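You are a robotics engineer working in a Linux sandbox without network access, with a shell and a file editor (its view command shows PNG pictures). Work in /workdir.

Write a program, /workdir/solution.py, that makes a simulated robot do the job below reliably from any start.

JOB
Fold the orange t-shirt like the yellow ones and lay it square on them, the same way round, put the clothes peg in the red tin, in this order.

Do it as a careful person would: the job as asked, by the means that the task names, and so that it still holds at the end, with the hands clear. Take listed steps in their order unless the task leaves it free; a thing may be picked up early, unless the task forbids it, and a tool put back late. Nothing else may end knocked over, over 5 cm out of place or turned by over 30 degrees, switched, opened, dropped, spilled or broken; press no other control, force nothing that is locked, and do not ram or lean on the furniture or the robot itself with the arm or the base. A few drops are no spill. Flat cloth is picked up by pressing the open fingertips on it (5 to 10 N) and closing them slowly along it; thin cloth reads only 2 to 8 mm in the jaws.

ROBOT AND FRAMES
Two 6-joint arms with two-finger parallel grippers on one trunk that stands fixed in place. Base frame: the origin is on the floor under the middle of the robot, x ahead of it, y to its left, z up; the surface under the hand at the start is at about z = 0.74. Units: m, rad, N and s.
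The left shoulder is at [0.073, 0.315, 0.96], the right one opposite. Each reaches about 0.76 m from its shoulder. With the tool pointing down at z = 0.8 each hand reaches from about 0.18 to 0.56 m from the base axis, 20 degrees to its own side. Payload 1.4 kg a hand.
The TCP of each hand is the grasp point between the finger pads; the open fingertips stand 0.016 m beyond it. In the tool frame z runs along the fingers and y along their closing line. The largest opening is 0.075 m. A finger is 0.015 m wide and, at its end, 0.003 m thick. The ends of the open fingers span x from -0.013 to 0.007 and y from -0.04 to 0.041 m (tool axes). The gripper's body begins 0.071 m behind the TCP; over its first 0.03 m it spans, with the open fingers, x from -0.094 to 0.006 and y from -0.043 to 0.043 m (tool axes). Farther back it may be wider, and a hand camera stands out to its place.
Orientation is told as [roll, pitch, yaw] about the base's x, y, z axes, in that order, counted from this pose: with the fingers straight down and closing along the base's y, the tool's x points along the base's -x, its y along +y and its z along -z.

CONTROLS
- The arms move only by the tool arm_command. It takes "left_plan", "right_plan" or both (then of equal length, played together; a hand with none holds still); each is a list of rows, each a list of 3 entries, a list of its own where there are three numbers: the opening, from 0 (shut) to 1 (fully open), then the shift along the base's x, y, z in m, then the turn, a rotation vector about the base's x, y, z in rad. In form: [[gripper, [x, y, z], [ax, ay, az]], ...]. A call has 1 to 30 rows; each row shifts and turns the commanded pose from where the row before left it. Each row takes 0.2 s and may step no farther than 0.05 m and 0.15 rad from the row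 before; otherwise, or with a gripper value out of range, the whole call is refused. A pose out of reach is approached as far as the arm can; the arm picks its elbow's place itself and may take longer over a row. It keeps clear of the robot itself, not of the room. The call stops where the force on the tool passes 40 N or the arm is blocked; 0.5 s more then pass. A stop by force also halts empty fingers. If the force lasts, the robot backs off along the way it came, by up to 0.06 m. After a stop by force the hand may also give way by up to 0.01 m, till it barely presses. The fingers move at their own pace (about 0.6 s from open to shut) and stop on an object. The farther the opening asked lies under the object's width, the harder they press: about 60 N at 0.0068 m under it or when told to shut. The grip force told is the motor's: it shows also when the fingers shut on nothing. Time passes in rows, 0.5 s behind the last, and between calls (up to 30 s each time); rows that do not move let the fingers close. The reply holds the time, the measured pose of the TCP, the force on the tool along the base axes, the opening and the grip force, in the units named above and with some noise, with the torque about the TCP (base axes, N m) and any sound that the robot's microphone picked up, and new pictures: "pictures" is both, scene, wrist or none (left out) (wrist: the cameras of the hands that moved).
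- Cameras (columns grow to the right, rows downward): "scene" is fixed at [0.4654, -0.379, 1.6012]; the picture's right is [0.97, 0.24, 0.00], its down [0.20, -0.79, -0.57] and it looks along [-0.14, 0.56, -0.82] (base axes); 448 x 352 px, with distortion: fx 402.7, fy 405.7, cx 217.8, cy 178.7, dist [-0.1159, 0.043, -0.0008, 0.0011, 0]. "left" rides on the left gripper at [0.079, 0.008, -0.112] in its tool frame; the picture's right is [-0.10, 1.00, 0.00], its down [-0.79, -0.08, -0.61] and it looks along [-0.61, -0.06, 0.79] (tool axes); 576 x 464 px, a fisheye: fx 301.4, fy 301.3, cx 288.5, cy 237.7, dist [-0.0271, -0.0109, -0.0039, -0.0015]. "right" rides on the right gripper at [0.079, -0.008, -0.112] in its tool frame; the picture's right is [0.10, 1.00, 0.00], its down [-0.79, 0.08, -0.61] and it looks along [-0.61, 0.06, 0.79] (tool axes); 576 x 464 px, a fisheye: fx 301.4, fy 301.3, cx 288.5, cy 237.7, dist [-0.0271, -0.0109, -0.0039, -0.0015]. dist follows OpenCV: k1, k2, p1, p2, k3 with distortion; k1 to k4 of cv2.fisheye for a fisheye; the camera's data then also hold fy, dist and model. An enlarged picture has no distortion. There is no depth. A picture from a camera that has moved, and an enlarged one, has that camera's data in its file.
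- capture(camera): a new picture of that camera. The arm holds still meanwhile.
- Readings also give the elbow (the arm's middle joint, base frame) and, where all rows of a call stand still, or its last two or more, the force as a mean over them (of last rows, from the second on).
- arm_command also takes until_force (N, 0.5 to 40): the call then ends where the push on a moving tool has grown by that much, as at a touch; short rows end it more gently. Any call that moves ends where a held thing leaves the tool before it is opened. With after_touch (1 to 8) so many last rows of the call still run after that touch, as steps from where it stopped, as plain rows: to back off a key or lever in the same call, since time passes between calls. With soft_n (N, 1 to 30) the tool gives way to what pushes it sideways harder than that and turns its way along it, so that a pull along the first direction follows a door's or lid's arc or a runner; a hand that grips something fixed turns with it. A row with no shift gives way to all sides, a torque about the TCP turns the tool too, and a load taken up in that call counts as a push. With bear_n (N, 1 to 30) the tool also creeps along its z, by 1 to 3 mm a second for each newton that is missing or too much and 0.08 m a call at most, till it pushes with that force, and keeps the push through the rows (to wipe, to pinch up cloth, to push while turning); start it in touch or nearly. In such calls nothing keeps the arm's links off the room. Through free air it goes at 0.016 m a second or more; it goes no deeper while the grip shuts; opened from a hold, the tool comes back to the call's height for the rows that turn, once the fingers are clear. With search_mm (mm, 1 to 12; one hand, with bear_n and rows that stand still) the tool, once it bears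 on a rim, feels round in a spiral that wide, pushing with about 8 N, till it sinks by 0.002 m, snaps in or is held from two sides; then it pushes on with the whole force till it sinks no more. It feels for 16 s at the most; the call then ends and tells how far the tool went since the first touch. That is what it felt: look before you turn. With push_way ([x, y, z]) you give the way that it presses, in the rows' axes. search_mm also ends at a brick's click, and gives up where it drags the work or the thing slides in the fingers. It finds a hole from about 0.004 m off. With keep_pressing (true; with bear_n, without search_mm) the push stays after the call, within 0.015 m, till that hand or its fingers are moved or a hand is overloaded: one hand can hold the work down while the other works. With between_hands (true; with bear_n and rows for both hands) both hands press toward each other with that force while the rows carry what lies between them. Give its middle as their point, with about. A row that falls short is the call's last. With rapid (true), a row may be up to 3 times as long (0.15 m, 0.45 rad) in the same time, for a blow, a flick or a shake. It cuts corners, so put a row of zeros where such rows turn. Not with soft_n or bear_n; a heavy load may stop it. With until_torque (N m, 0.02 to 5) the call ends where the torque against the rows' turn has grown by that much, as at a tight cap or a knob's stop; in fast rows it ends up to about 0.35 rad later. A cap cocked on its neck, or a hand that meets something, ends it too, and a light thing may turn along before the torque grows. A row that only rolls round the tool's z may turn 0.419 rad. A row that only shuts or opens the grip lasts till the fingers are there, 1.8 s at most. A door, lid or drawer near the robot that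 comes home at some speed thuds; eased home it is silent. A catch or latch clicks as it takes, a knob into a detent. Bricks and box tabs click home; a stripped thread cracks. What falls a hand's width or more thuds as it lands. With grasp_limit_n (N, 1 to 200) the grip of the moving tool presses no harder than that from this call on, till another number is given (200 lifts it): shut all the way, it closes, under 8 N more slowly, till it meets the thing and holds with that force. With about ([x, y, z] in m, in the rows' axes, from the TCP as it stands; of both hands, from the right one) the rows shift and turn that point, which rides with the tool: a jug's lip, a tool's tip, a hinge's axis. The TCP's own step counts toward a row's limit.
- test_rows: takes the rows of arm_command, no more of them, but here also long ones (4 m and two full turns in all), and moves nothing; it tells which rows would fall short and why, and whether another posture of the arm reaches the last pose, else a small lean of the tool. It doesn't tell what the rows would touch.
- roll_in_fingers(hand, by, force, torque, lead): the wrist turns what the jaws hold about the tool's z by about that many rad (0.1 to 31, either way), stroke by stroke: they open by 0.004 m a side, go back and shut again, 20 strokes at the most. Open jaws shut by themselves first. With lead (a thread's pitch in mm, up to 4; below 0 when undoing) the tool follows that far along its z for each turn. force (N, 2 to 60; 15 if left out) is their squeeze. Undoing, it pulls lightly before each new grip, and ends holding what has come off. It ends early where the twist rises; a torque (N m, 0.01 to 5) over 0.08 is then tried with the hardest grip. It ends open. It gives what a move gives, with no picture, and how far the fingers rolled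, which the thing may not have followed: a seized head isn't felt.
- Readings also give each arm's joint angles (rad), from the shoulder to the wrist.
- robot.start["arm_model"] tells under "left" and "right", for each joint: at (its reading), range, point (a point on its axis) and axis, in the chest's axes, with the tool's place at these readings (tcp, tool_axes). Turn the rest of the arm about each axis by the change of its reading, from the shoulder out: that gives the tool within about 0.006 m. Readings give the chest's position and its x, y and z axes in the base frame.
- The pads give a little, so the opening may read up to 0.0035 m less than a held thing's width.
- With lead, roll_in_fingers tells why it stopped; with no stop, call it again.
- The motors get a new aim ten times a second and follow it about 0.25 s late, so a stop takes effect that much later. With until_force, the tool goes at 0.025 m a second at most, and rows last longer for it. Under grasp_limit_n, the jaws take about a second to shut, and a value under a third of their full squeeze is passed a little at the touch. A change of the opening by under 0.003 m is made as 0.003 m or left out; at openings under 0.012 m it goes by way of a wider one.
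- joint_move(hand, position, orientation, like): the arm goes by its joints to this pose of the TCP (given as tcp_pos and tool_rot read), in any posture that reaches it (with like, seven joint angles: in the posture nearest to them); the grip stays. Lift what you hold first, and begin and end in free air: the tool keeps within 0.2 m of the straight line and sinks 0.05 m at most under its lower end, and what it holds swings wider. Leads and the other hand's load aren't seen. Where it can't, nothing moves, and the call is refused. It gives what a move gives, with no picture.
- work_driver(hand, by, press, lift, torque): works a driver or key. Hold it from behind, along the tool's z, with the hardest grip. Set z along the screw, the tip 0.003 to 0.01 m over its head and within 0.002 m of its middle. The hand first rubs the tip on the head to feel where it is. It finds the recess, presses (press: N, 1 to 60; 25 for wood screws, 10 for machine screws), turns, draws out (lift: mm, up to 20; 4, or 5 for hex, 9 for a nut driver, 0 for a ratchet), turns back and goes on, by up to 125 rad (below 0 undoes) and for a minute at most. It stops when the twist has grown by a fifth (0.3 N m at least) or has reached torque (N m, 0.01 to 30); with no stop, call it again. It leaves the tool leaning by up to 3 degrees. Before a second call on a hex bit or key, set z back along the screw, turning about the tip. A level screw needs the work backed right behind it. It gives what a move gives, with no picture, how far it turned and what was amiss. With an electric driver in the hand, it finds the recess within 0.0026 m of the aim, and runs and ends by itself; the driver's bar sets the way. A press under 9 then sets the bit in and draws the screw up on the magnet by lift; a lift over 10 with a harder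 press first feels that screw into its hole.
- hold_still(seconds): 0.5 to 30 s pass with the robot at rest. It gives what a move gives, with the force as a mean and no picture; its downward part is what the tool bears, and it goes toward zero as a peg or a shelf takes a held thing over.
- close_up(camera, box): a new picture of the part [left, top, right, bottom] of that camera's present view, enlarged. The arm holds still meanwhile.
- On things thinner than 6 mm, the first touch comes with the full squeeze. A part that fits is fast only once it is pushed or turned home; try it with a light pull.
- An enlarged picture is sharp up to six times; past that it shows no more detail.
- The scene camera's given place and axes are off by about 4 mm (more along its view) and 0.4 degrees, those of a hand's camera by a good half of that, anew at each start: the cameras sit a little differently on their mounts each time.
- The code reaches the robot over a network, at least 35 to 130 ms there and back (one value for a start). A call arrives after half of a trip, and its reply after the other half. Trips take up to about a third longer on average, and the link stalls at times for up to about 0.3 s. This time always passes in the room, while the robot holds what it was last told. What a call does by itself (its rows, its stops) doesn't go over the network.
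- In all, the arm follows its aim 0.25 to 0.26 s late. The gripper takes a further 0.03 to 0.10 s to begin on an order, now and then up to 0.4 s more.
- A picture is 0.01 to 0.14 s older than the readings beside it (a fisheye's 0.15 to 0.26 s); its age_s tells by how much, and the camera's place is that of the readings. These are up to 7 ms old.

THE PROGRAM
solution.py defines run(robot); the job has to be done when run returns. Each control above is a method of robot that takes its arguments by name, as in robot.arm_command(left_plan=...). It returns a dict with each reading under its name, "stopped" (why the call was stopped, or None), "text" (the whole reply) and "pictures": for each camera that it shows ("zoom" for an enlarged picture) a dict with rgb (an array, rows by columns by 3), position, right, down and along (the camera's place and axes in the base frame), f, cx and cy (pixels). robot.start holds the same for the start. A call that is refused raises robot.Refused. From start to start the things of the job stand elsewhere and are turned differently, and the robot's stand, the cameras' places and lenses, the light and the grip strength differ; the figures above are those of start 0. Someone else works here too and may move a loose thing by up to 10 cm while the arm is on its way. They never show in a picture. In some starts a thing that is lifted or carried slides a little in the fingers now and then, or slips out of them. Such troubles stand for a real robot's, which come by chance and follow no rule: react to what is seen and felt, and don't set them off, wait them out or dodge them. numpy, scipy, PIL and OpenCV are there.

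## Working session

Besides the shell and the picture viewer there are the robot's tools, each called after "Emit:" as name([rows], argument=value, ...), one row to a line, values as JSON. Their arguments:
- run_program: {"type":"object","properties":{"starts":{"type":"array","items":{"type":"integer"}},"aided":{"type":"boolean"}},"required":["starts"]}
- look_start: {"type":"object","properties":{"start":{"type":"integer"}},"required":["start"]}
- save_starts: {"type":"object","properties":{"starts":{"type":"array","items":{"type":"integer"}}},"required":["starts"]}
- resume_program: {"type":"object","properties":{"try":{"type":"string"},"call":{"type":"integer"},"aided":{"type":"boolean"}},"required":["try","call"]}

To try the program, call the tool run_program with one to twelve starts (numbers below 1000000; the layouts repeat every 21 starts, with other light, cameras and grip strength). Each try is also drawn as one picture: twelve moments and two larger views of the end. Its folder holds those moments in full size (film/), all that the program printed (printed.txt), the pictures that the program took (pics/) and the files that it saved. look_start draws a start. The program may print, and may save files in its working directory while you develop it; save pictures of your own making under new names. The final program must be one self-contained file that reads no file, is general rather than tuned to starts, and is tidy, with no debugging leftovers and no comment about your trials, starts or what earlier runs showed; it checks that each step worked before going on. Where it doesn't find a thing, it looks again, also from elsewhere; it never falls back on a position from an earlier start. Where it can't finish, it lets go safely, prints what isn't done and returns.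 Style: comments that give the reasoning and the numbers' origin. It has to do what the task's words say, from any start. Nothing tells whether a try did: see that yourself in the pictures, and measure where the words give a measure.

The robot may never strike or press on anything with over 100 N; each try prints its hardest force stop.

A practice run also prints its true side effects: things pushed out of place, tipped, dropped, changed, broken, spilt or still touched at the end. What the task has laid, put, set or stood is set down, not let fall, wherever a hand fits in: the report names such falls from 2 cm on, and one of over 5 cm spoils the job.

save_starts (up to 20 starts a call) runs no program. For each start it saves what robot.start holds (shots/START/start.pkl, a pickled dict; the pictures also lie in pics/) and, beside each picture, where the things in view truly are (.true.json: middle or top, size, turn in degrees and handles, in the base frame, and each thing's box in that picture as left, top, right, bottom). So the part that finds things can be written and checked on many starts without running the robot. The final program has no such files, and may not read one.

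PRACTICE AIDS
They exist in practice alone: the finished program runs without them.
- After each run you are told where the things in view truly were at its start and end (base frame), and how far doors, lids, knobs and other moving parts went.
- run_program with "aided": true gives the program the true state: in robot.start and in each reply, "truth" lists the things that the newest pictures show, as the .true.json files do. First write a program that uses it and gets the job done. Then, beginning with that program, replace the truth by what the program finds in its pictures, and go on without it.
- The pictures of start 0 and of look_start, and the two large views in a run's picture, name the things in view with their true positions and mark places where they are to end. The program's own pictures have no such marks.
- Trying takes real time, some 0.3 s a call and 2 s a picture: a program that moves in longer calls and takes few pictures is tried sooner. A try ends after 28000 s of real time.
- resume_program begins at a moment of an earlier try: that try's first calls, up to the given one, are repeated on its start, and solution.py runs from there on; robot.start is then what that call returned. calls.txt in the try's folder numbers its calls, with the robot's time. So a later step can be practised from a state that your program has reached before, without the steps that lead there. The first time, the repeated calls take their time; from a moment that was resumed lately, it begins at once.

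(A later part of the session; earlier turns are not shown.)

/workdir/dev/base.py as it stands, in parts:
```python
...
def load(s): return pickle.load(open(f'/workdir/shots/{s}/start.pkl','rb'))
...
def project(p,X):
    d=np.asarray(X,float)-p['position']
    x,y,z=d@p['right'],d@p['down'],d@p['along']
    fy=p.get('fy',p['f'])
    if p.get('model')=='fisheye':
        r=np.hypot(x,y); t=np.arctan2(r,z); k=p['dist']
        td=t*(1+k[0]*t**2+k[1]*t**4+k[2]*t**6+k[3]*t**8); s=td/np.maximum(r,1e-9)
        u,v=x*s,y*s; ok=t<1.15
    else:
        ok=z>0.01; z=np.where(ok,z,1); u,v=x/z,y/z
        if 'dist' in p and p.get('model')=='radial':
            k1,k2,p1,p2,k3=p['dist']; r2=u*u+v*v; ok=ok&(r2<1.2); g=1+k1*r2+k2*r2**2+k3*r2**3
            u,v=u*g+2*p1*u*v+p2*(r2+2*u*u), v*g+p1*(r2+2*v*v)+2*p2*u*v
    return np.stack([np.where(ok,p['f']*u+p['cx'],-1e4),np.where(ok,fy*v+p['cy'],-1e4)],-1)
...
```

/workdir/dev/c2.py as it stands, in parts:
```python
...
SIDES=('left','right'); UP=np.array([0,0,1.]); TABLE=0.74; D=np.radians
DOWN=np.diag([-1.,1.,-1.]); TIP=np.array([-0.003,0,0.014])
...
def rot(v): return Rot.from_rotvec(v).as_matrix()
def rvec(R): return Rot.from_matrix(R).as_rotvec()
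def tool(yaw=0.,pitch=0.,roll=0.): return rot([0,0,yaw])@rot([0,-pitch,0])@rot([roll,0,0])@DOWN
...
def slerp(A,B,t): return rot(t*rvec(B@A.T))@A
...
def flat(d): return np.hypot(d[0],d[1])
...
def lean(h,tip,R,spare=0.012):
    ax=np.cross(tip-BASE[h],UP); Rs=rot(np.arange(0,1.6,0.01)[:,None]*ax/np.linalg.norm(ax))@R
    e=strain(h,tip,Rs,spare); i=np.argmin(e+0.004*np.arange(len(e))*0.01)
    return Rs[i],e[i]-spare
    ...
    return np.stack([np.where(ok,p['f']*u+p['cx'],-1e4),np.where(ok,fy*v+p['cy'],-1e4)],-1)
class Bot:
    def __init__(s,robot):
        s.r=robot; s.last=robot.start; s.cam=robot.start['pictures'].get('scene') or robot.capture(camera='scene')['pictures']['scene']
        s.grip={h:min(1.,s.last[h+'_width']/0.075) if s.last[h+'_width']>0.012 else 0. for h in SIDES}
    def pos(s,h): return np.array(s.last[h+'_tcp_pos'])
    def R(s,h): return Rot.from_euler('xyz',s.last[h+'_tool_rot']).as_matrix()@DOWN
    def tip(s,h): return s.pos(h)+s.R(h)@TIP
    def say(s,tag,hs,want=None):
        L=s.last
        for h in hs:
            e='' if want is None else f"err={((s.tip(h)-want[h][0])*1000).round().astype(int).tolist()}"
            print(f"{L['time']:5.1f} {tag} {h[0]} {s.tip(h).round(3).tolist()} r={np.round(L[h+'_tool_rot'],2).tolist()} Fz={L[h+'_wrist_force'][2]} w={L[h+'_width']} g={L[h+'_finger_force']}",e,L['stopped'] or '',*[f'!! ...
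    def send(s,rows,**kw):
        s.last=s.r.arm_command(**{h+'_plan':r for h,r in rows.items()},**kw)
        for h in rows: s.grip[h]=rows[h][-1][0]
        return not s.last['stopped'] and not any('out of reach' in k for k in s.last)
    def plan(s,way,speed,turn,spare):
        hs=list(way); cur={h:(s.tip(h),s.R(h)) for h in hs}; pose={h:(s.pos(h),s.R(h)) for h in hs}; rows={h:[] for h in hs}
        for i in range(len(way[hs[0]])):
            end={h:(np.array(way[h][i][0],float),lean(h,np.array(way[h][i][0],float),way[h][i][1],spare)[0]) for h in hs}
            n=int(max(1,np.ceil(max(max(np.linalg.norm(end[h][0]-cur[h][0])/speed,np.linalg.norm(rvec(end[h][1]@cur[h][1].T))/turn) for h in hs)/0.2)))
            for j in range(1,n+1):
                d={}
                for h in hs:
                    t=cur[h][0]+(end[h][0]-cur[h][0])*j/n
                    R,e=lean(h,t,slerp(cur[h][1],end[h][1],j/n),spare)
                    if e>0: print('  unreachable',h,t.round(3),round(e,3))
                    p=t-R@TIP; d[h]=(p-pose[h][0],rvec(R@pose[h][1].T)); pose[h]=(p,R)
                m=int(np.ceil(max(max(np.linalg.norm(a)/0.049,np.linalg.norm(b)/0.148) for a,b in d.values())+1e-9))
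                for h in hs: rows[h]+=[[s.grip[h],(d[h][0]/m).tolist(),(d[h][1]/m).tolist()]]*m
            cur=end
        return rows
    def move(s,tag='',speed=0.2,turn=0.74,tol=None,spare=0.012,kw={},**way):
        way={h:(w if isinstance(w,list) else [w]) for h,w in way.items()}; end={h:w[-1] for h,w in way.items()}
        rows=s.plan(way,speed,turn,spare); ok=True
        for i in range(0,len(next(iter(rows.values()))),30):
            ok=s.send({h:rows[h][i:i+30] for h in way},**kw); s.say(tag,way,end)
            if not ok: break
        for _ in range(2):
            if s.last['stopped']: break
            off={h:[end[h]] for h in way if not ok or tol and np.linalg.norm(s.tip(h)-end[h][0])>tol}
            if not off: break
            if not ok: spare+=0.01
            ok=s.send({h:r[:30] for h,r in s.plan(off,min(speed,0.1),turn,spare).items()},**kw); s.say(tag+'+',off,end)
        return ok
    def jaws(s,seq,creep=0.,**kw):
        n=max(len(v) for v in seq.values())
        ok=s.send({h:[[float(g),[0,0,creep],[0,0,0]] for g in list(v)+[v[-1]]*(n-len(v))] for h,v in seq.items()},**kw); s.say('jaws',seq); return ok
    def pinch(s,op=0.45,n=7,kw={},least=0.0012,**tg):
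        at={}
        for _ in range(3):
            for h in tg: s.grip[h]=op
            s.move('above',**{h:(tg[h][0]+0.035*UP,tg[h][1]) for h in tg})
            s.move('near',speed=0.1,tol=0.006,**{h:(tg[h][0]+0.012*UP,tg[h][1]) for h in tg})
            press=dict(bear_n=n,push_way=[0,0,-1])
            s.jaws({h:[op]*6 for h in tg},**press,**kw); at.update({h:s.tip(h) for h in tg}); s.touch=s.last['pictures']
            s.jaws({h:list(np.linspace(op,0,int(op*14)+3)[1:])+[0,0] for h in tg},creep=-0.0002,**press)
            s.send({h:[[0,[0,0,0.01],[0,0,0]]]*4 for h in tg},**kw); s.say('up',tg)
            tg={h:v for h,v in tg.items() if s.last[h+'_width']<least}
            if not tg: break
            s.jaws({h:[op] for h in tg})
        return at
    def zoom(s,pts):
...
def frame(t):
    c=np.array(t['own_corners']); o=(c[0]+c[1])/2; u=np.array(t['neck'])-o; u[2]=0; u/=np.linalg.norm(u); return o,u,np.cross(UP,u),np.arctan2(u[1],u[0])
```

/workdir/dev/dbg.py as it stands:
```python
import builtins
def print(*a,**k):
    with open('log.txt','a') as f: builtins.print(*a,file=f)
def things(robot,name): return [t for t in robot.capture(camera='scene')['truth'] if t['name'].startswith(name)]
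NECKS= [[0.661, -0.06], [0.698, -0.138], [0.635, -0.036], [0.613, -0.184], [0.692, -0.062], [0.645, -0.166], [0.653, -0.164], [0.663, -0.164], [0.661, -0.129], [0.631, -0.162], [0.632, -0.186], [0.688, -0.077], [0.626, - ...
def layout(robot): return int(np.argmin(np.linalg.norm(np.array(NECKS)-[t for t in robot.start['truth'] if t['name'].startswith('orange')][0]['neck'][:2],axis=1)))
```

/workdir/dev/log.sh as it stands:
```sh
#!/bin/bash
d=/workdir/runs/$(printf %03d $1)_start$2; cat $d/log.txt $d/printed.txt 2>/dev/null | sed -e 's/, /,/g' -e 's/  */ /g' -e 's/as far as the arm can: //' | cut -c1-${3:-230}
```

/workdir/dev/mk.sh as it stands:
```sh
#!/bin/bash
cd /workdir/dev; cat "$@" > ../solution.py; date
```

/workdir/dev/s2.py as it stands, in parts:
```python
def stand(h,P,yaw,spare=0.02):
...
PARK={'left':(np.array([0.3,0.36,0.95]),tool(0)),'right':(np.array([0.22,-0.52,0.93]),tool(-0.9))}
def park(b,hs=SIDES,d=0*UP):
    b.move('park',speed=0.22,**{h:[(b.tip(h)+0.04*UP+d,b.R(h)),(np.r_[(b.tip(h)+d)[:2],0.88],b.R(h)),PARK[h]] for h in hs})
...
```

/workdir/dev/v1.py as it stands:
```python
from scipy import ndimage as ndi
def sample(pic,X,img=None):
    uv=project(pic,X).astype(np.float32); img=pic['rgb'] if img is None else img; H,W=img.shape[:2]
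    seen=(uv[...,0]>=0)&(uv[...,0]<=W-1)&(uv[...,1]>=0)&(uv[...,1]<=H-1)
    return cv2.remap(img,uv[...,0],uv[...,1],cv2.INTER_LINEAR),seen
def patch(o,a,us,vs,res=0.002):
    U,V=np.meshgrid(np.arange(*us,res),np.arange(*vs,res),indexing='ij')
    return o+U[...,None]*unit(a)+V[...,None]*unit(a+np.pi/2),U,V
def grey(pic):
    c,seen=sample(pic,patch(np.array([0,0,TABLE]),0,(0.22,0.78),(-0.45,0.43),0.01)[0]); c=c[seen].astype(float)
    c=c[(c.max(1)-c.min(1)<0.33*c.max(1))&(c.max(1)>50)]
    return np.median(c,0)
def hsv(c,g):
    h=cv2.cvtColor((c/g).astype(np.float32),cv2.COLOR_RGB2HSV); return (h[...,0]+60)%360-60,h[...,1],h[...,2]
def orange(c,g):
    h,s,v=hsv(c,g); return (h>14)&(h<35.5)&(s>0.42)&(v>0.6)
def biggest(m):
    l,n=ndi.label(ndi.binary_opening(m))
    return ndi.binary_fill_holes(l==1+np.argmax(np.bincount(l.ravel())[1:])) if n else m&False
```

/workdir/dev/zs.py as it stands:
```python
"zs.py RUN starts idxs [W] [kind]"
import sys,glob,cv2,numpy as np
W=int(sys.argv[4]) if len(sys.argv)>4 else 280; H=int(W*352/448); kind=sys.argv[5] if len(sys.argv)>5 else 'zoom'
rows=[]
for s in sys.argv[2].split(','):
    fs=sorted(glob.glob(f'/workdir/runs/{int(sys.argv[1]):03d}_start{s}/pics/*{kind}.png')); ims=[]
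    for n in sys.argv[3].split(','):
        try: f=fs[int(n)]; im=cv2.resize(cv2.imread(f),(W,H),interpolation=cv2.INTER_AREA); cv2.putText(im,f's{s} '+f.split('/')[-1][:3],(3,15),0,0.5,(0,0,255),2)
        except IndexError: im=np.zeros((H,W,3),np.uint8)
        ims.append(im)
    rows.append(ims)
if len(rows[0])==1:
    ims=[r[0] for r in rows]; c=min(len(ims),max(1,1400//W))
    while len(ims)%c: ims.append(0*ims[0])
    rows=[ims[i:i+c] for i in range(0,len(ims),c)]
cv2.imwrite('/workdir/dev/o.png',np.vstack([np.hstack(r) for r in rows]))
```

View /workdir/dev/o.png

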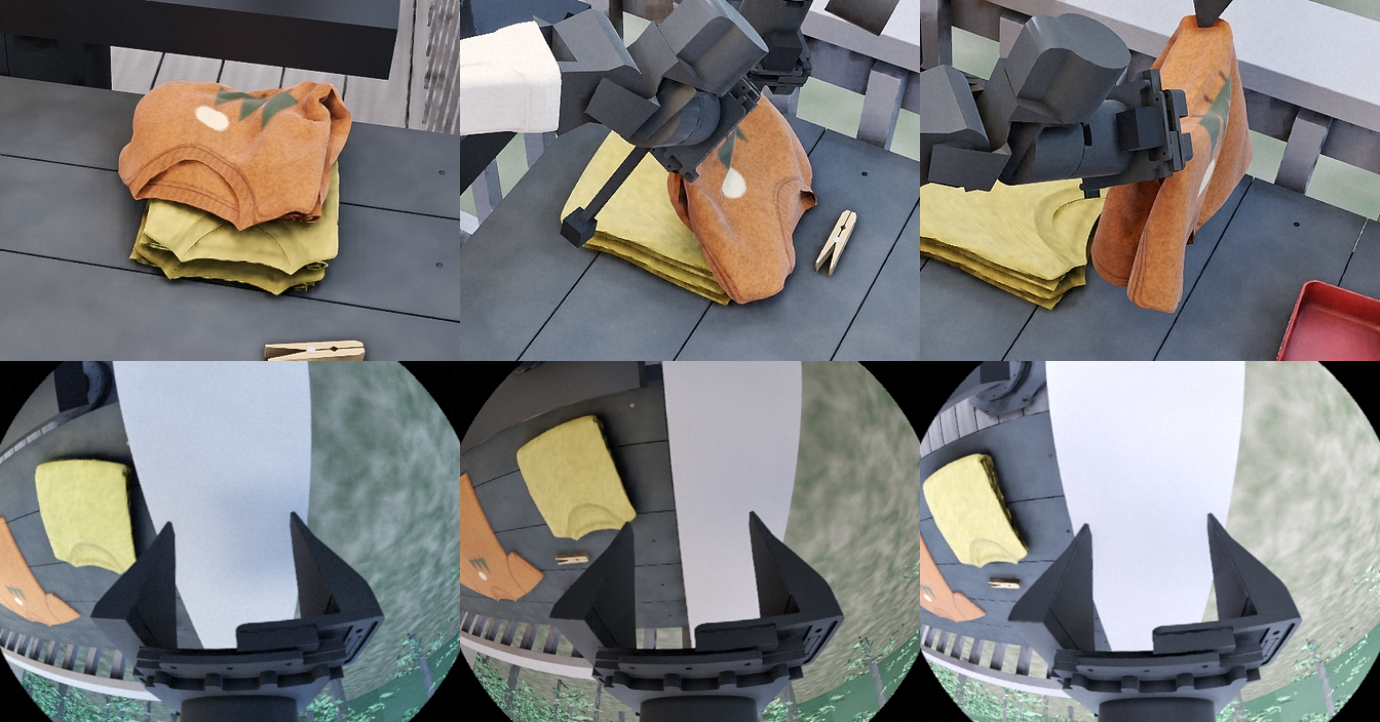

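```bash
cd /workdir/dev; python3 - <<'E'
s=open('c2.py').read()
a=s.index('class Bot:'); b=s.index('    def jaws(')
new='''class Bot:
    def __init__(s,robot):
        s.r=robot; s.last=robot.start; s.cam=robot.start['pictures'].get('scene') or robot.capture(camera='scene')['pictures']['scene']
        s.grip={h:min(1.,s.last[h+'_width']/0.075) if s.last[h+'_width']>0.012 else 0. for h in SIDES}
        s.aim={h:(s.pos(h)+0.005*UP,s.R(h)) for h in SIDES}
    def pos(s,h): return np.array(s.last[h+'_tcp_pos'])
    def R(s,h): return Rot.from_euler('xyz',s.last[h+'_tool_rot']).as_matrix()@DOWN
    def tip(s,h): return s.pos(h)+s.R(h)@TIP
    def say(s,tag,hs,want=None):
        L=s.last; mm=lambda x:(x*1000).round().astype(int).tolist()
        for h in hs:
            e='' if want is None else f"err={mm(s.tip(h)-want[h][0])}"
            print(f"{L['time']:5.1f} {tag} {h[0]} {s.tip(h).round(3).tolist()} r={np.round(L[h+'_tool_rot'],2).tolist()} Fz={L[h+'_wrist_force'][2]} w={L[h+'_width']} g={L[h+'_finger_force']}",e,f"off={mm(s.aim[h][0]-s.pos(h))}",L['stopped'] or '',*[f'!! {k[-20:]}: {v}' for k,v in L.items() if k.startswith(h+' ') and 'joints allow' not in k or 'sound' in k])
    def send(s,rows,**kw):
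        s.last=s.r.arm_command(**{h+'_plan':r for h,r in rows.items()},**kw)
        ok=not s.last['stopped'] and not any('out of reach' in k for k in s.last)
        for h in rows:
            s.grip[h]=rows[h][-1][0]; p,R=s.aim[h]
            for _,d,t in rows[h]: p,R=p+d,rot(t)@R
            if 'bear_n' in kw: p[2]=s.pos(h)[2]-0.025
            s.aim[h]=(p,R) if ok else (s.pos(h),s.R(h))
        return ok
    def plan(s,way,speed,turn,spare):
        hs=list(way); cur={h:(s.tip(h),s.R(h)) for h in hs}; pose={h:(s.pos(h),s.R(h)) for h in hs}; rows={h:[] for h in hs}
        off={h:s.aim[h][0]-s.pos(h) for h in hs}; twist={h:s.aim[h][1]@s.R(h).T for h in hs}
        def fit(h,t,R):
            R2,e=lean(h,t-R@TIP+off[h]+twist[h]@R@TIP,twist[h]@R,spare); return twist[h].T@R2,e
        for i in range(len(way[hs[0]])):
            end={h:(np.array(way[h][i][0],float),fit(h,np.array(way[h][i][0],float),way[h][i][1])[0]) for h in hs}
            n=int(max(1,np.ceil(max(max(np.linalg.norm(end[h][0]-cur[h][0])/speed,np.linalg.norm(rvec(end[h][1]@cur[h][1].T))/turn) for h in hs)/0.2)))
            for j in range(1,n+1):
                d={}
                for h in hs:
                    t=cur[h][0]+(end[h][0]-cur[h][0])*j/n
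                    R,e=fit(h,t,slerp(cur[h][1],end[h][1],j/n))
                    if e>0: print('  unreachable',h,t.round(3),round(e,3))
                    p=t-R@TIP; d[h]=(p-pose[h][0],rvec(R@pose[h][1].T)); pose[h]=(p,R)
                m=int(np.ceil(max(max(np.linalg.norm(a)/0.049,np.linalg.norm(b)/0.148) for a,b in d.values())+1e-9))
                for h in hs: rows[h]+=[[s.grip[h],(d[h][0]/m).tolist(),(d[h][1]/m).tolist()]]*m
            cur=end
        return rows
    def move(s,tag='',speed=0.2,turn=0.74,tol=None,spare=0.018,kw={},**way):
        way={h:(w if isinstance(w,list) else [w]) for h,w in way.items()}; end={h:w[-1] for h,w in way.items()}
        rows=s.plan(way,speed,turn,spare); ok=True
        for i in range(0,len(next(iter(rows.values()))),30):
            ok=s.send({h:rows[h][i:i+30] for h in way},**kw); s.say(tag,way,end)
            if not ok: break
        for _ in range(2):
            if s.last['stopped']: break
            off={h:[end[h]] for h in way if not ok or tol and np.linalg.norm(s.tip(h)-end[h][0])>tol}
            if not off: break
            if not ok: spare+=0.01
            ok=s.send({h:r[:30] for h,r in s.plan(off,min(speed,0.1),turn,spare).items()},**kw); s.say(tag+'+',off,end)
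        return ok
'''
open('c3.py','w').write(s[:a]+new+s[b:])
E
cat > e10.py <<'E'
import pickle
def run(robot):
    b=Bot(robot); lay=layout(robot); rng=np.random.default_rng(lay)
    o,u,v,a=frame([t for t in robot.start['truth'] if t['name'].startswith('orange')][0])
    rec=[]
    spots=[('left',0.06,0.11),('left',0.17,0.11),('left',0.07,0.01),('left',0.28,0.10),('right',0.09,-0.11),('right',0.21,-0.1),('right',0.33,-0.11),('right',0.31,0.0)]
    b.move('clear',speed=0.24,left=(np.array([0.3,0.25,0.95]),tool(0)),right=PARK['right'])
    for i,(h,uu,vv) in enumerate(spots):
        if i==4: park(b,['left'])
        P=o+uu*u+vv*v; P[0]=max(P[0],0.25); op=[0.4,0.6][(i+lay)%2]; roll=D([-6,0,6,0][(i//2+lay//2)%4]); n=7
        R=stand(h,P,a-0.3*(h=='left')); R=R@rot([roll,0,0]); b.grip[h]=op
        b.move('above',speed=0.22,**{h:[(P+0.06*UP,R)]})
        b.move('near',speed=0.1,**{h:(P+0.02*UP,R)})
        press=dict(bear_n=n,push_way=[0,0,-1]); b.jaws({h:[op]*7},**press,pictures='wrist'); L0=b.last
        b.jaws({h:list(np.linspace(op,0,int(op*14)+3)[1:])+[0,0]},creep=-0.0002,**press); L1=b.last
        if i==0: print(L1['text'])
        b.send({h:[[0,[0,0,0.01],[0,0,0]]]*5}); b.say('up',[h]); L2=b.last
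        rec.append(dict(h=h,P=P,op=op,roll=roll,L=[{k:v for k,v in L.items()} for L in (L0,L1,L2)]))
        b.jaws({h:[op]}); b.move('off',**{h:(b.tip(h)+0.05*UP,b.R(h))})
    pickle.dump((robot.start,rec),open('rec.pkl','wb'))
E
./mk.sh c3.py dbg.py v1.py s2.py e10.py; python3 -c "import ast;ast.parse(open('/workdir/solution.py').read())"
```

```text
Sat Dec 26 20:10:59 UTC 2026
```

Emit:
run_program(starts=[11,13,1,4,8,6], aided=true)

```text
start 11: the program ran to its end; ended at 111 s after 58 calls; force stops 0; side effects: none; picture: runs/014_start11/film.png
truly, at the start (base frame, m): orange t-shirt middle [0.503, -0.158, 0.742], its own corners (two of the hem, then the upper outer ends) [[0.224, -0.1, 0.742], [0.358, -0.404, 0.742], [0.709, -0.343, 0.743], [0.506, 0.119, 0.743]], the middle of its top edge [0.688, -0.077, 0.742], 100% lying open; clothes peg middle [0.539, 0.258, 0.747], turned -83.0 degrees; peg tin top [0.679, 0.31, 0.744], turned -94.0 degrees; folded yellow t-shirt middle [0.314, 0.307, 0.771], turned -93.0 degrees; folded yellow t-shirt middle [0.324, 0.296, 0.75], turned -95.0 degrees; red tin middle [0.679, 0.31, 0.76], turned -94.0 degrees
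truly, at the end (base frame, m): orange t-shirt middle [0.499, -0.165, 0.743], its own corners (two of the hem, then the upper outer ends) [[0.227, -0.094, 0.742], [0.348, -0.392, 0.742], [0.693, -0.354, 0.742], [0.516, 0.101, 0.742]], the middle of its top edge [0.683, -0.099, 0.742], 99% lying open; clothes peg middle [0.539, 0.258, 0.747], turned -83.0 degrees; peg tin top [0.679, 0.31, 0.744], turned -94.0 degrees; folded yellow t-shirt middle [0.314, 0.307, 0.771], turned -93.0 degrees; folded yellow t-shirt middle [0.324, 0.296, 0.75], turned -95.0 degrees

start 13: the program ran to its end; ended at 116 s after 58 calls; force stops 0; side effects: none; picture: runs/014_start13/film.png
truly, at the start (base frame, m): orange t-shirt middle [0.562, -0.14, 0.742], its own corners (two of the hem, then the upper outer ends) [[0.348, 0.049, 0.742], [0.315, -0.283, 0.742], [0.652, -0.402, 0.743], [0.701, 0.1, 0.743]], the middle of its top edge [0.764, -0.159, 0.742], 100% lying open; clothes peg middle [0.548, 0.263, 0.747], turned -92.0 degrees; peg tin top [0.697, 0.346, 0.744], turned -128.0 degrees; folded yellow t-shirt middle [0.364, 0.279, 0.771], turned -85.0 degrees; folded yellow t-shirt middle [0.377, 0.275, 0.75], turned -88.0 degrees
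truly, at the end (base frame, m): orange t-shirt middle [0.571, -0.122, 0.743], its own corners (two of the hem, then the upper outer ends) [[0.391, 0.09, 0.742], [0.321, -0.232, 0.742], [0.628, -0.387, 0.741], [0.711, 0.096, 0.741]], the middle of its top edge [0.765, -0.163, 0.742], 100% lying open; clothes peg middle [0.548, 0.263, 0.747], turned -92.0 degrees; peg tin top [0.697, 0.346, 0.744], turned -128.0 degrees; folded yellow t-shirt middle [0.364, 0.279, 0.771], turned -85.0 degrees; folded yellow t-shirt middle [0.377, 0.275, 0.75], turned -88.0 degrees; chimney middle [0.52, -0.525, 0.759], turned -90.0 degrees; plain gable middle [0.525, -0.585, 0.777], turned 0.0 degrees

start 1: the program ran to its end; ended at 110 s after 58 calls; force stops 0; side effects: none; picture: runs/014_start1/film.png
truly, at the start (base frame, m): orange t-shirt middle [0.497, -0.113, 0.742], its own corners (two of the hem, then the upper outer ends) [[0.288, 0.081, 0.742], [0.247, -0.249, 0.742], [0.579, -0.377, 0.743], [0.642, 0.123, 0.743]], the middle of its top edge [0.698, -0.138, 0.742], 100% lying open; clothes peg middle [0.537, 0.368, 0.747], turned -89.0 degrees; peg tin top [0.653, 0.319, 0.744], turned -67.0 degrees; folded yellow t-shirt middle [0.341, 0.342, 0.771], turned -106.0 degrees; folded yellow t-shirt middle [0.348, 0.332, 0.75], turned -109.0 degrees
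truly, at the end (base frame, m): orange t-shirt middle [0.501, -0.121, 0.743], its own corners (two of the hem, then the upper outer ends) [[0.311, 0.087, 0.742], [0.246, -0.239, 0.742], [0.577, -0.379, 0.741], [0.657, 0.099, 0.742]], the middle of its top edge [0.693, -0.163, 0.742], 100% lying open; clothes peg middle [0.537, 0.368, 0.747], turned -89.0 degrees; peg tin top [0.653, 0.319, 0.744], turned -67.0 degrees; folded yellow t-shirt middle [0.341, 0.342, 0.771], turned -106.0 degrees; folded yellow t-shirt middle [0.348, 0.332, 0.75], turned -109.0 degrees; chimney middle [0.47, -0.525, 0.759], turned -90.0 degrees; red tin middle [0.653, 0.319, 0.76], turned -67.0 degrees

start 4: the program ran to its end; ended at 105 s after 58 calls; force stops 0; side effects: none; picture: runs/014_start4/film.png
truly, at the start (base frame, m): orange t-shirt middle [0.492, -0.098, 0.742], its own corners (two of the hem, then the upper outer ends) [[0.234, 0.025, 0.742], [0.294, -0.303, 0.742], [0.65, -0.326, 0.743], [0.56, 0.171, 0.743]], the middle of its top edge [0.692, -0.062, 0.742], 100% lying open; clothes peg middle [0.515, 0.396, 0.747], turned -73.0 degrees; peg tin top [0.668, 0.339, 0.744], turned -112.0 degrees; folded yellow t-shirt middle [0.336, 0.309, 0.771], turned -88.0 degrees; folded yellow t-shirt middle [0.347, 0.302, 0.75], turned -90.0 degrees
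truly, at the end (base frame, m): orange t-shirt middle [0.483, -0.1, 0.743], its own corners (two of the hem, then the upper outer ends) [[0.236, 0.027, 0.742], [0.283, -0.285, 0.753], [0.631, -0.328, 0.741], [0.548, 0.16, 0.741]], the middle of its top edge [0.678, -0.068, 0.742], 100% lying open; clothes peg middle [0.515, 0.396, 0.747], turned -73.0 degrees; peg tin top [0.668, 0.339, 0.744], turned -112.0 degrees; folded yellow t-shirt middle [0.336, 0.309, 0.771], turned -88.0 degrees; folded yellow t-shirt middle [0.347, 0.302, 0.75], turned -90.0 degrees; chimney middle [0.47, -0.475, 0.759], turned -90.0 degrees; porch post middle [0.37, -0.475, 0.764], turned -90.0 degrees; red tin middle [0.668, 0.339, 0.76], turned -112.0 degrees

start 8: the program ran to its end; ended at 116 s after 58 calls; force stops 0; side effects: none; picture: runs/014_start8/film.png
truly, at the start (base frame, m): orange t-shirt middle [0.458, -0.14, 0.742], its own corners (two of the hem, then the upper outer ends) [[0.218, 0.014, 0.742], [0.236, -0.318, 0.742], [0.586, -0.386, 0.743], [0.559, 0.118, 0.743]], the middle of its top edge [0.661, -0.129, 0.742], 100% lying open; clothes peg middle [0.554, 0.269, 0.747], turned -76.0 degrees; peg tin top [0.667, 0.286, 0.744], turned -72.0 degrees; folded yellow t-shirt middle [0.347, 0.293, 0.771], turned -92.0 degrees; folded yellow t-shirt middle [0.357, 0.283, 0.75], turned -94.0 degrees
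truly, at the end (base frame, m): orange t-shirt middle [0.452, -0.131, 0.743], its own corners (two of the hem, then the upper outer ends) [[0.224, 0.03, 0.742], [0.233, -0.303, 0.742], [0.575, -0.371, 0.743], [0.545, 0.119, 0.742]], the middle of its top edge [0.649, -0.126, 0.742], 100% lying open; clothes peg middle [0.554, 0.269, 0.747], turned -76.0 degrees; peg tin top [0.667, 0.286, 0.744], turned -72.0 degrees; folded yellow t-shirt middle [0.347, 0.293, 0.771], turned -92.0 degrees; folded yellow t-shirt middle [0.357, 0.283, 0.75], turned -94.0 degrees; chimney middle [0.47, -0.525, 0.759], turned -90.0 degrees; red tin middle [0.667, 0.286, 0.76], turned -72.0 degrees

start 6: the program ran to its end; ended at 123 s after 60 calls; force stops 0; side effects: none; picture: runs/014_start6/film.png
truly, at the start (base frame, m): orange t-shirt middle [0.45, -0.177, 0.742], its own corners (two of the hem, then the upper outer ends) [[0.209, -0.025, 0.742], [0.229, -0.357, 0.742], [0.58, -0.421, 0.743], [0.549, 0.082, 0.743]], the middle of its top edge [0.653, -0.164, 0.742], 100% lying open; clothes peg middle [0.486, 0.206, 0.747], turned -89.0 degrees; peg tin top [0.637, 0.212, 0.744], turned -99.0 degrees; folded yellow t-shirt middle [0.305, 0.282, 0.771], turned -82.0 degrees; folded yellow t-shirt middle [0.319, 0.281, 0.75], turned -84.0 degrees
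truly, at the end (base frame, m): orange t-shirt middle [0.428, -0.182, 0.743], its own corners (two of the hem, then the upper outer ends) [[0.208, -0.019, 0.742], [0.218, -0.348, 0.742], [0.524, -0.429, 0.742], [0.53, 0.065, 0.742]], the middle of its top edge [0.623, -0.184, 0.742], 99% lying open; clothes peg middle [0.486, 0.206, 0.747], turned -89.0 degrees; peg tin top [0.637, 0.212, 0.744], turned -99.0 degrees; folded yellow t-shirt middle [0.305, 0.282, 0.771], turned -82.0 degrees; folded yellow t-shirt middle [0.319, 0.281, 0.75], turned -84.0 degrees; red tin middle [0.637, 0.212, 0.76], turned -99.0 degrees
```

```bash
cd /workdir/dev; cat > an14.py <<'E'
import pickle,numpy as np,cv2
from c3 import *
ims=[]
for s in (11,13,1,4,8,6):
    st,rec=pickle.load(open(f'/workdir/runs/014_start{s}/rec.pkl','rb')); o=[]
    for r in rec:
        h=r['h']; L0,L1,L2=r['L']; R=Rot.from_euler('xyz',L0[h+'_tool_rot']).as_matrix()@DOWN
        tip=np.array(L0[h+'_tcp_pos'])+R@TIP; R1=Rot.from_euler('xyz',L1[h+'_tool_rot']).as_matrix()@DOWN; t1=np.array(L1[h+'_tcp_pos'])+R1@TIP
        o.append(f"{h[0]}{r['op']} ro{np.degrees(np.arcsin(R[2,1])):.0f} le{np.degrees(np.arccos(-R[2,2])):.0f} z{tip[2]*1000-740:.0f} dr{flat(t1-tip)*1000:.0f} w{L2[h+'_width']*1000:.1f}/{L2[h+'_finger_force']:.0f}")
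        if s in(11,13) and len(ims)<12 and rec.index(r) in(0,1,3,4,6,7) if False else False: pass
    print(s,' | '.join(o))
st,rec=pickle.load(open(f'/workdir/runs/014_start13/rec.pkl','rb'))
ims=[cv2.resize(r['L'][0]['pictures'][r['h']]['rgb'][:,:,::-1],(345,278)) for r in rec]
cv2.imwrite('o.png',np.vstack([np.hstack(ims[:4]),np.hstack(ims[4:])]))
E
python3 an14.py; ./log.sh 14 13 400 | sed -n 1,22p | cut -c1-260
```

```text
11 l0.6 ro1 le2 z14 dr2 w3.4/39 | l0.4 ro-5 le15 z42 dr1 w0.0/43 | l0.6 ro-7 le37 z35 dr17 w0.0/44 | l0.4 ro-6 le27 z24 dr12 w0.0/44 | r0.6 ro-1 le2 z9 dr0 w2.8/57 | r0.4 ro1 le2 z9 dr0 w0.0/44 | r0.6 ro4 le32 z37 dr18 w0.0/9 | r0.4 ro5 le20 z44 dr1 w0.0/42
13 l0.6 ro-6 le6 z13 dr3 w0.0/39 | l0.4 ro-6 le25 z36 dr2 w0.0/39 | l0.6 ro-0 le16 z34 dr4 w0.0/40 | l0.4 ro-0 le44 z5 dr37 w2.3/25 | r0.6 ro6 le7 z8 dr6 w2.3/51 | r0.4 ro5 le5 z10 dr2 w0.0/39 | r0.6 ro1 le33 z37 dr16 w0.0/40 | r0.4 ro1 le34 z45 dr13 w0.0/39
1 l0.6 ro6 le6 z10 dr2 w0.0/38 | l0.4 ro6 le9 z11 dr4 w0.0/39 | l0.6 ro-1 le2 z30 dr2 w0.0/39 | l0.4 ro-1 le32 z30 dr18 w0.0/39 | r0.6 ro-6 le6 z7 dr1 w0.0/39 | r0.4 ro-7 le8 z9 dr2 w0.0/39 | r0.6 ro1 le15 z14 dr6 w2.7/50 | r0.4 ro1 le21 z40 dr1 w0.0/38
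4 l0.4 ro-7 le7 z9 dr2 w0.0/38 | l0.6 ro-5 le5 z7 dr0 w3.0/50 | l0.4 ro2 le3 z7 dr5 w2.0/50 | l0.6 ro-2 le21 z27 dr7 w2.2/50 | r0.4 ro6 le6 z5 dr2 w0.0/39 | r0.6 ro6 le6 z10 dr2 w3.0/50 | r0.4 ro-0 le24 z17 dr7 w0.0/39 | r0.6 ro0 le21 z38 dr6 w0.0/39
8 l0.4 ro7 le7 z9 dr3 w0.0/40 | l0.6 ro5 le6 z9 dr1 w2.8/52 | l0.4 ro-3 le10 z31 dr2 w0.0/40 | l0.6 ro-1 le22 z14 dr9 w4.3/11 | r0.4 ro-6 le6 z6 dr0 w0.0/40 | r0.6 ro-7 le7 z10 dr0 w0.0/40 | r0.4 ro0 le7 z7 dr2 w3.1/18 | r0.6 ro1 le12 z38 dr1 w0.0/39
6 l0.4 ro0 le1 z10 dr2 w2.0/58 | l0.6 ro0 le4 z10 dr3 w3.8/19 | l0.4 ro1 le20 z49 dr1 w0.0/43 | l0.6 ro3 le28 z9 dr18 w5.6/6 | r0.4 ro0 le2 z4 dr1 w3.6/8 | r0.6 ro0 le1 z9 dr1 w3.2/16 | r0.4 ro-7 le8 z9 dr1 w0.0/45 | r0.6 ro-5 le10 z38 dr1 w0.0/44
 2.4 clear l [0.301,0.252,0.946] r=[-0.0,0.0,-0.04] Fz=-1.5 w=0.0751 g=0.0 err=[1,2,-4] off=[-1,-2,9] 
 2.4 clear r [0.215,-0.512,0.929] r=[-0.0,0.02,-0.92] Fz=-1.0 w=0.0751 g=0.2 err=[-5,8,-1] off=[5,-8,6] 
 4.5 above l [0.41,-0.015,0.81] r=[-0.09,-0.04,-0.36] Fz=-0.6 w=0.0449 g=0.0 err=[8,-2,8] off=[-8,-1,1] 
 5.7 near l [0.398,-0.012,0.773] r=[-0.1,0.03,-0.37] Fz=1.3 w=0.0449 g=0.1 err=[-4,2,11] off=[-5,-2,-10] 
 7.7 jaws l [0.4,-0.014,0.753] r=[-0.1,0.02,-0.38] Fz=1.3 w=0.0449 g=0.0 off=[-6,0,-25] 
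 12.0 jaws l [0.4,-0.016,0.745] r=[-0.12,0.02,-0.38] Fz=9.8 w=0.0 g=39.0 off=[-6,2,-25] 
time: 12.0
left_tcp_pos: [0.3977,-0.0135,0.7591]
left_tool_rot: [-0.117,0.019,-0.384]
left_wrist_force: [-1.5,2.2,9.8]
left_ft_torque: [0.09,0.01,0.0]
left_width: 0.0
left_finger_force: 39.0
left_joint angles: [0.677,1.122,0.0,0.998,1.005,1.454,0.297]
left_elbow: [0.261,0.138,1.074]
right_tcp_pos: [0.2133,-0.5117,0.9435]
right_tool_rot: [-0.005,0.012,-0.911]
right_wrist_force: [-1.8,2.3,-0.4]
right_ft_torque: [0.03,0.04,-0.01]
right_width: 0.0751
right_finger_force: 0.1
right_joint angles: [-0.937,0.148,0.0,1.813,1.192,1.576,-0.026]
```

View /workdir/dev/o.png

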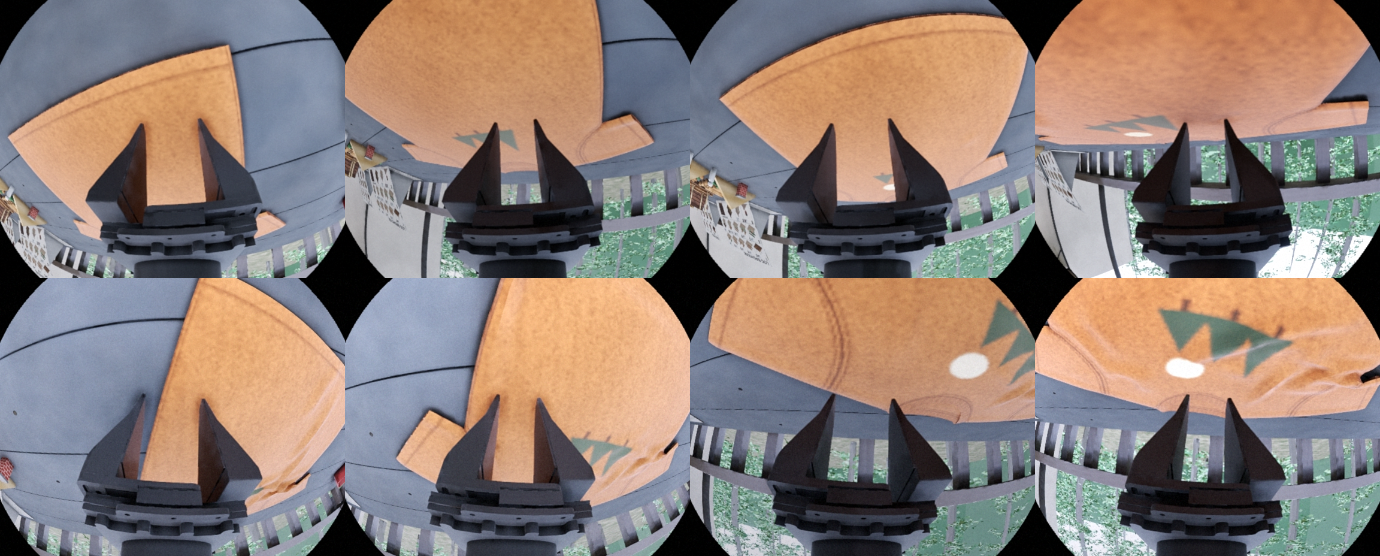

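```bash
cd /workdir/dev; cat > v2.py <<'E'
from scipy.optimize import least_squares
HALF=[(0,0),(0,0.1665),(0.275,0.166),(0.255,0.195),(0.345,0.252),(0.41,0.155),(0.447,0.06),(0.434,0)]
SHIRT=np.array(HALF+[(u,-v) for u,v in HALF[-2:0:-1]])
def rim(poly,step=0.01,margin=0.006):
    P=[];N=[]
    for a,b in zip(poly,np.roll(poly,-1,0)):
        L=np.linalg.norm(b-a); t=(b-a)/L
        for k in np.linspace(margin,L-margin,max(2,int(L/step))): P.append(a+t*k); N.append([-t[1],t[0]])
    return np.array(P),np.array(N)
E
cat > an15.py <<'E'
import pickle
exec(open('c3.py').read()+open('v1.py').read()+open('v2.py').read())
from base import truth
def moved(pic,x,c):
    Q=rot(x[:3]); p=dict(pic); p['position']=c+Q@(pic['position']-c)+x[3:]
    for k in('right','down','along'): p[k]=Q@pic[k]
    return p
def fit(pic,o,u,v,c):
    P,N=rim(SHIRT); X=o+P[:,:1]*u+P[:,1:]*v; Nn=N[:,:1]*u+N[:,1:]*v
    rgb=cv2.GaussianBlur(pic['rgb'].astype(np.float32),(0,0),0.8); w=(rgb[...,0]-rgb[...,2])/(rgb[...,0]+rgb[...,2]+10); br=rgb.mean(2)
    x=np.zeros(6)
    for reach in (30,15,8,5):
        p=moved(pic,x,c); uv=project(p,X); t=project(p,X+0.001*np.cross(UP,Nn))-uv; n=np.c_[-t[:,1],t[:,0]]; n*=np.sign(((project(p,X+0.001*Nn)-uv)*n).sum(1))[:,None]; n/=np.linalg.norm(n,axis=1)[:,None]+1e-9
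        s=np.arange(-reach-3,reach+4); Q=(uv[:,None]+s[None,:,None]*n[:,None]).astype(np.float32)
        W=cv2.remap(w,Q[...,0],Q[...,1],1); B=cv2.remap(br,Q[...,0],Q[...,1],1)
        g=W[:,:-6]-W[:,6:]; g[(W[:,:-6]<0.2)|(W[:,6:]>0.1)|(B[:,6:]<55)]=0; i=g.argmax(1); ok=g.max(1)>0.2
        g2=W[:,2:-4]-W[:,4:-2]; i=np.array([max(0,a-3)+np.argmax(r[max(0,a-3):a+4]) for a,r in zip(i,g2)])
        E=uv+(s[3:-3][i])[:,None]*n
        r=least_squares(lambda x:np.r_[((project(moved(pic,x,c),X[ok])-E[ok])*n[ok]).sum(1),x[:3]*10,x[3:]*50],x,loss='cauchy',f_scale=reach/5,x_scale=[1,1,1,.1,.1,.1]); x=r.x
    return x,ok.sum(),np.median(abs(r.fun[:-6]))
for s in (11,13,1,4,8,6):
    st,rec=pickle.load(open(f'/workdir/runs/014_start{s}/rec.pkl','rb')); out=[]
    for r in rec:
        h=r['h']; L=r['L'][0]; t=[t for t in L['truth'] if t['name'].startswith('orange')][0]; o,u,v,a=frame(t)
        R=Rot.from_euler('xyz',L[h+'_tool_rot']).as_matrix()@DOWN; tip=np.array(L[h+'_tcp_pos'])+R@TIP
        x,n,e=fit(L['pictures'][h],o,u,v,tip); T=rot(x[:3])@R
        out.append(f"{h[0]} ro{np.degrees(np.arcsin(R[2,1])):.0f}>{np.degrees(np.arcsin(T[2,1])):.0f} p{np.degrees(x[:3]@R[:,1]):.0f} d{(x[3:]*1000).round().astype(int).tolist()} e{e:.1f} {'+' if r['L'][2][h+'_width'] else '-'}".replace(' ','',0).replace(', ',','))
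    print(s,' | '.join(out))
E
python3 an15.py
```

```text
11 l ro1>0 p-2 d[6,1,-6] e0.1 + | l ro-5>-7 p1 d[26,16,-1] e0.8 - | l ro-7>-8 p-3 d[-12,19,4] e0.2 - | l ro-6>-7 p-3 d[28,19,-6] e0.4 - | r ro-1>-2 p3 d[8,-6,11] e0.3 + | r ro1>2 p-2 d[33,1,-8] e0.7 - | r ro4>3 p-3 d[28,3,-10] e0.4 - | r ro5>1 p-3 d[7,17,-4] e0.7 -
13 l ro-6>0 p2 d[-4,-11,24] e0.1 - | l ro-6>-9 p-3 d[29,-3,-1] e0.3 - | l ro-0>1 p-2 d[-6,-12,1] e0.1 - | l ro-0>-1 p-6 d[-1,0,6] e0.2 + | r ro6>-0 p-29 d[28,3,-59] e0.5 + | r ro5>4 p2 d[32,-8,-11] e0.6 - | r ro1>-1 p-4 d[27,-10,-14] e0.2 - | r ro1>-1 p-2 d[-49,11,14] e0.5 -
1 l ro6>6 p-2 d[3,-1,1] e0.1 - | l ro6>4 p-3 d[47,-2,-8] e0.6 - | l ro-1>-1 p-2 d[4,2,3] e0.2 - | l ro-1>-1 p-1 d[31,2,-4] e0.1 - | r ro-6>-7 p2 d[-3,-6,7] e0.0 - | r ro-7>-8 p0 d[22,-11,-7] e0.1 - | r ro1>1 p-1 d[14,-8,-6] e0.3 + | r ro1>-3 p-1 d[13,5,-5] e0.9 -
4 l ro-7>-5 p-1 d[5,1,4] e0.2 - | l ro-5>-4 p1 d[29,9,-1] e0.8 + | l ro2>3 p-3 d[2,7,4] e0.6 + | l ro-2>-2 p1 d[26,13,2] e0.9 + | r ro6>-1 p14 d[22,7,47] e0.8 - | r ro6>8 p0 d[35,1,4] e0.8 + | r ro-0>-0 p-3 d[17,5,8] e0.4 - | r ro0>-2 p-3 d[10,10,11] e0.6 -
8 l ro7>9 p2 d[6,-4,9] e0.1 - | l ro5>2 p-1 d[49,9,-14] e0.3 + | l ro-3>-0 p1 d[9,-5,-3] e0.0 - | l ro-1>-3 p-1 d[36,13,-3] e0.5 + | r ro-6>-19 p3 d[9,12,28] e0.3 - | r ro-7>-6 p-1 d[31,-2,-12] e0.4 - | r ro0>0 p-4 d[18,3,-9] e0.8 + | r ro1>2 p-3 d[22,-19,-3] e0.7 -
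6 l ro0>0 p-3 d[-4,-8,2] e0.1 + | l ro0>-1 p-1 d[25,-1,2] e0.9 + | l ro1>-0 p-3 d[-5,-10,7] e0.6 - | l ro3>2 p-3 d[28,7,3] e0.8 + | r ro0>1 p0 d[2,-5,1] e0.2 + | r ro0>1 p-0 d[36,-10,-9] e0.6 + | r ro-7>-6 p1 d[31,3,7] e0.8 - | r ro-5>-3 p1 d[22,-8,8] e0.3 -
```

```bash
cd /workdir/dev; python3 zs.py 13 4 3,4,5,6,7,8 450; ./log.sh 13 4 150 | grep -A9 -E "outline" | sed -n '20,32p' | cut -c1-130
```

```text
113.1 go r [0.504,-0.11,0.792] r=[0.32,-0.06,0.39] Fz=0.1 w=0.0527 g=0.1 err=[-8,-5,13] 
114.4 near l [0.431,0.095,0.754] r=[-0.34,0.0,0.38] Fz=1.4 w=0.0527 g=0.1 err=[-2,3,-5] 
114.4 near r [0.509,-0.103,0.755] r=[0.35,-0.06,0.39] Fz=0.1 w=0.0527 g=0.1 err=[-1,-3,-4] 
115.2 near+ l [0.432,0.092,0.755] r=[-0.35,0.0,0.38] Fz=0.3 w=0.0527 g=0.0 err=[0,0,-4] 
116.7 jaws l [0.434,0.091,0.753] r=[-0.36,-0.0,0.38] Fz=6.1 w=0.053 g=0.6 
116.7 jaws r [0.512,-0.102,0.752] r=[0.35,-0.07,0.39] Fz=3.7 w=0.0527 g=0.0 
118.3 in l [0.444,0.073,0.754] r=[-0.36,-0.0,0.39] Fz=5.0 w=0.053 g=0.9 
118.3 in r [0.511,-0.099,0.752] r=[0.33,-0.07,0.37] Fz=9.5 w=0.053 g=0.5 
```

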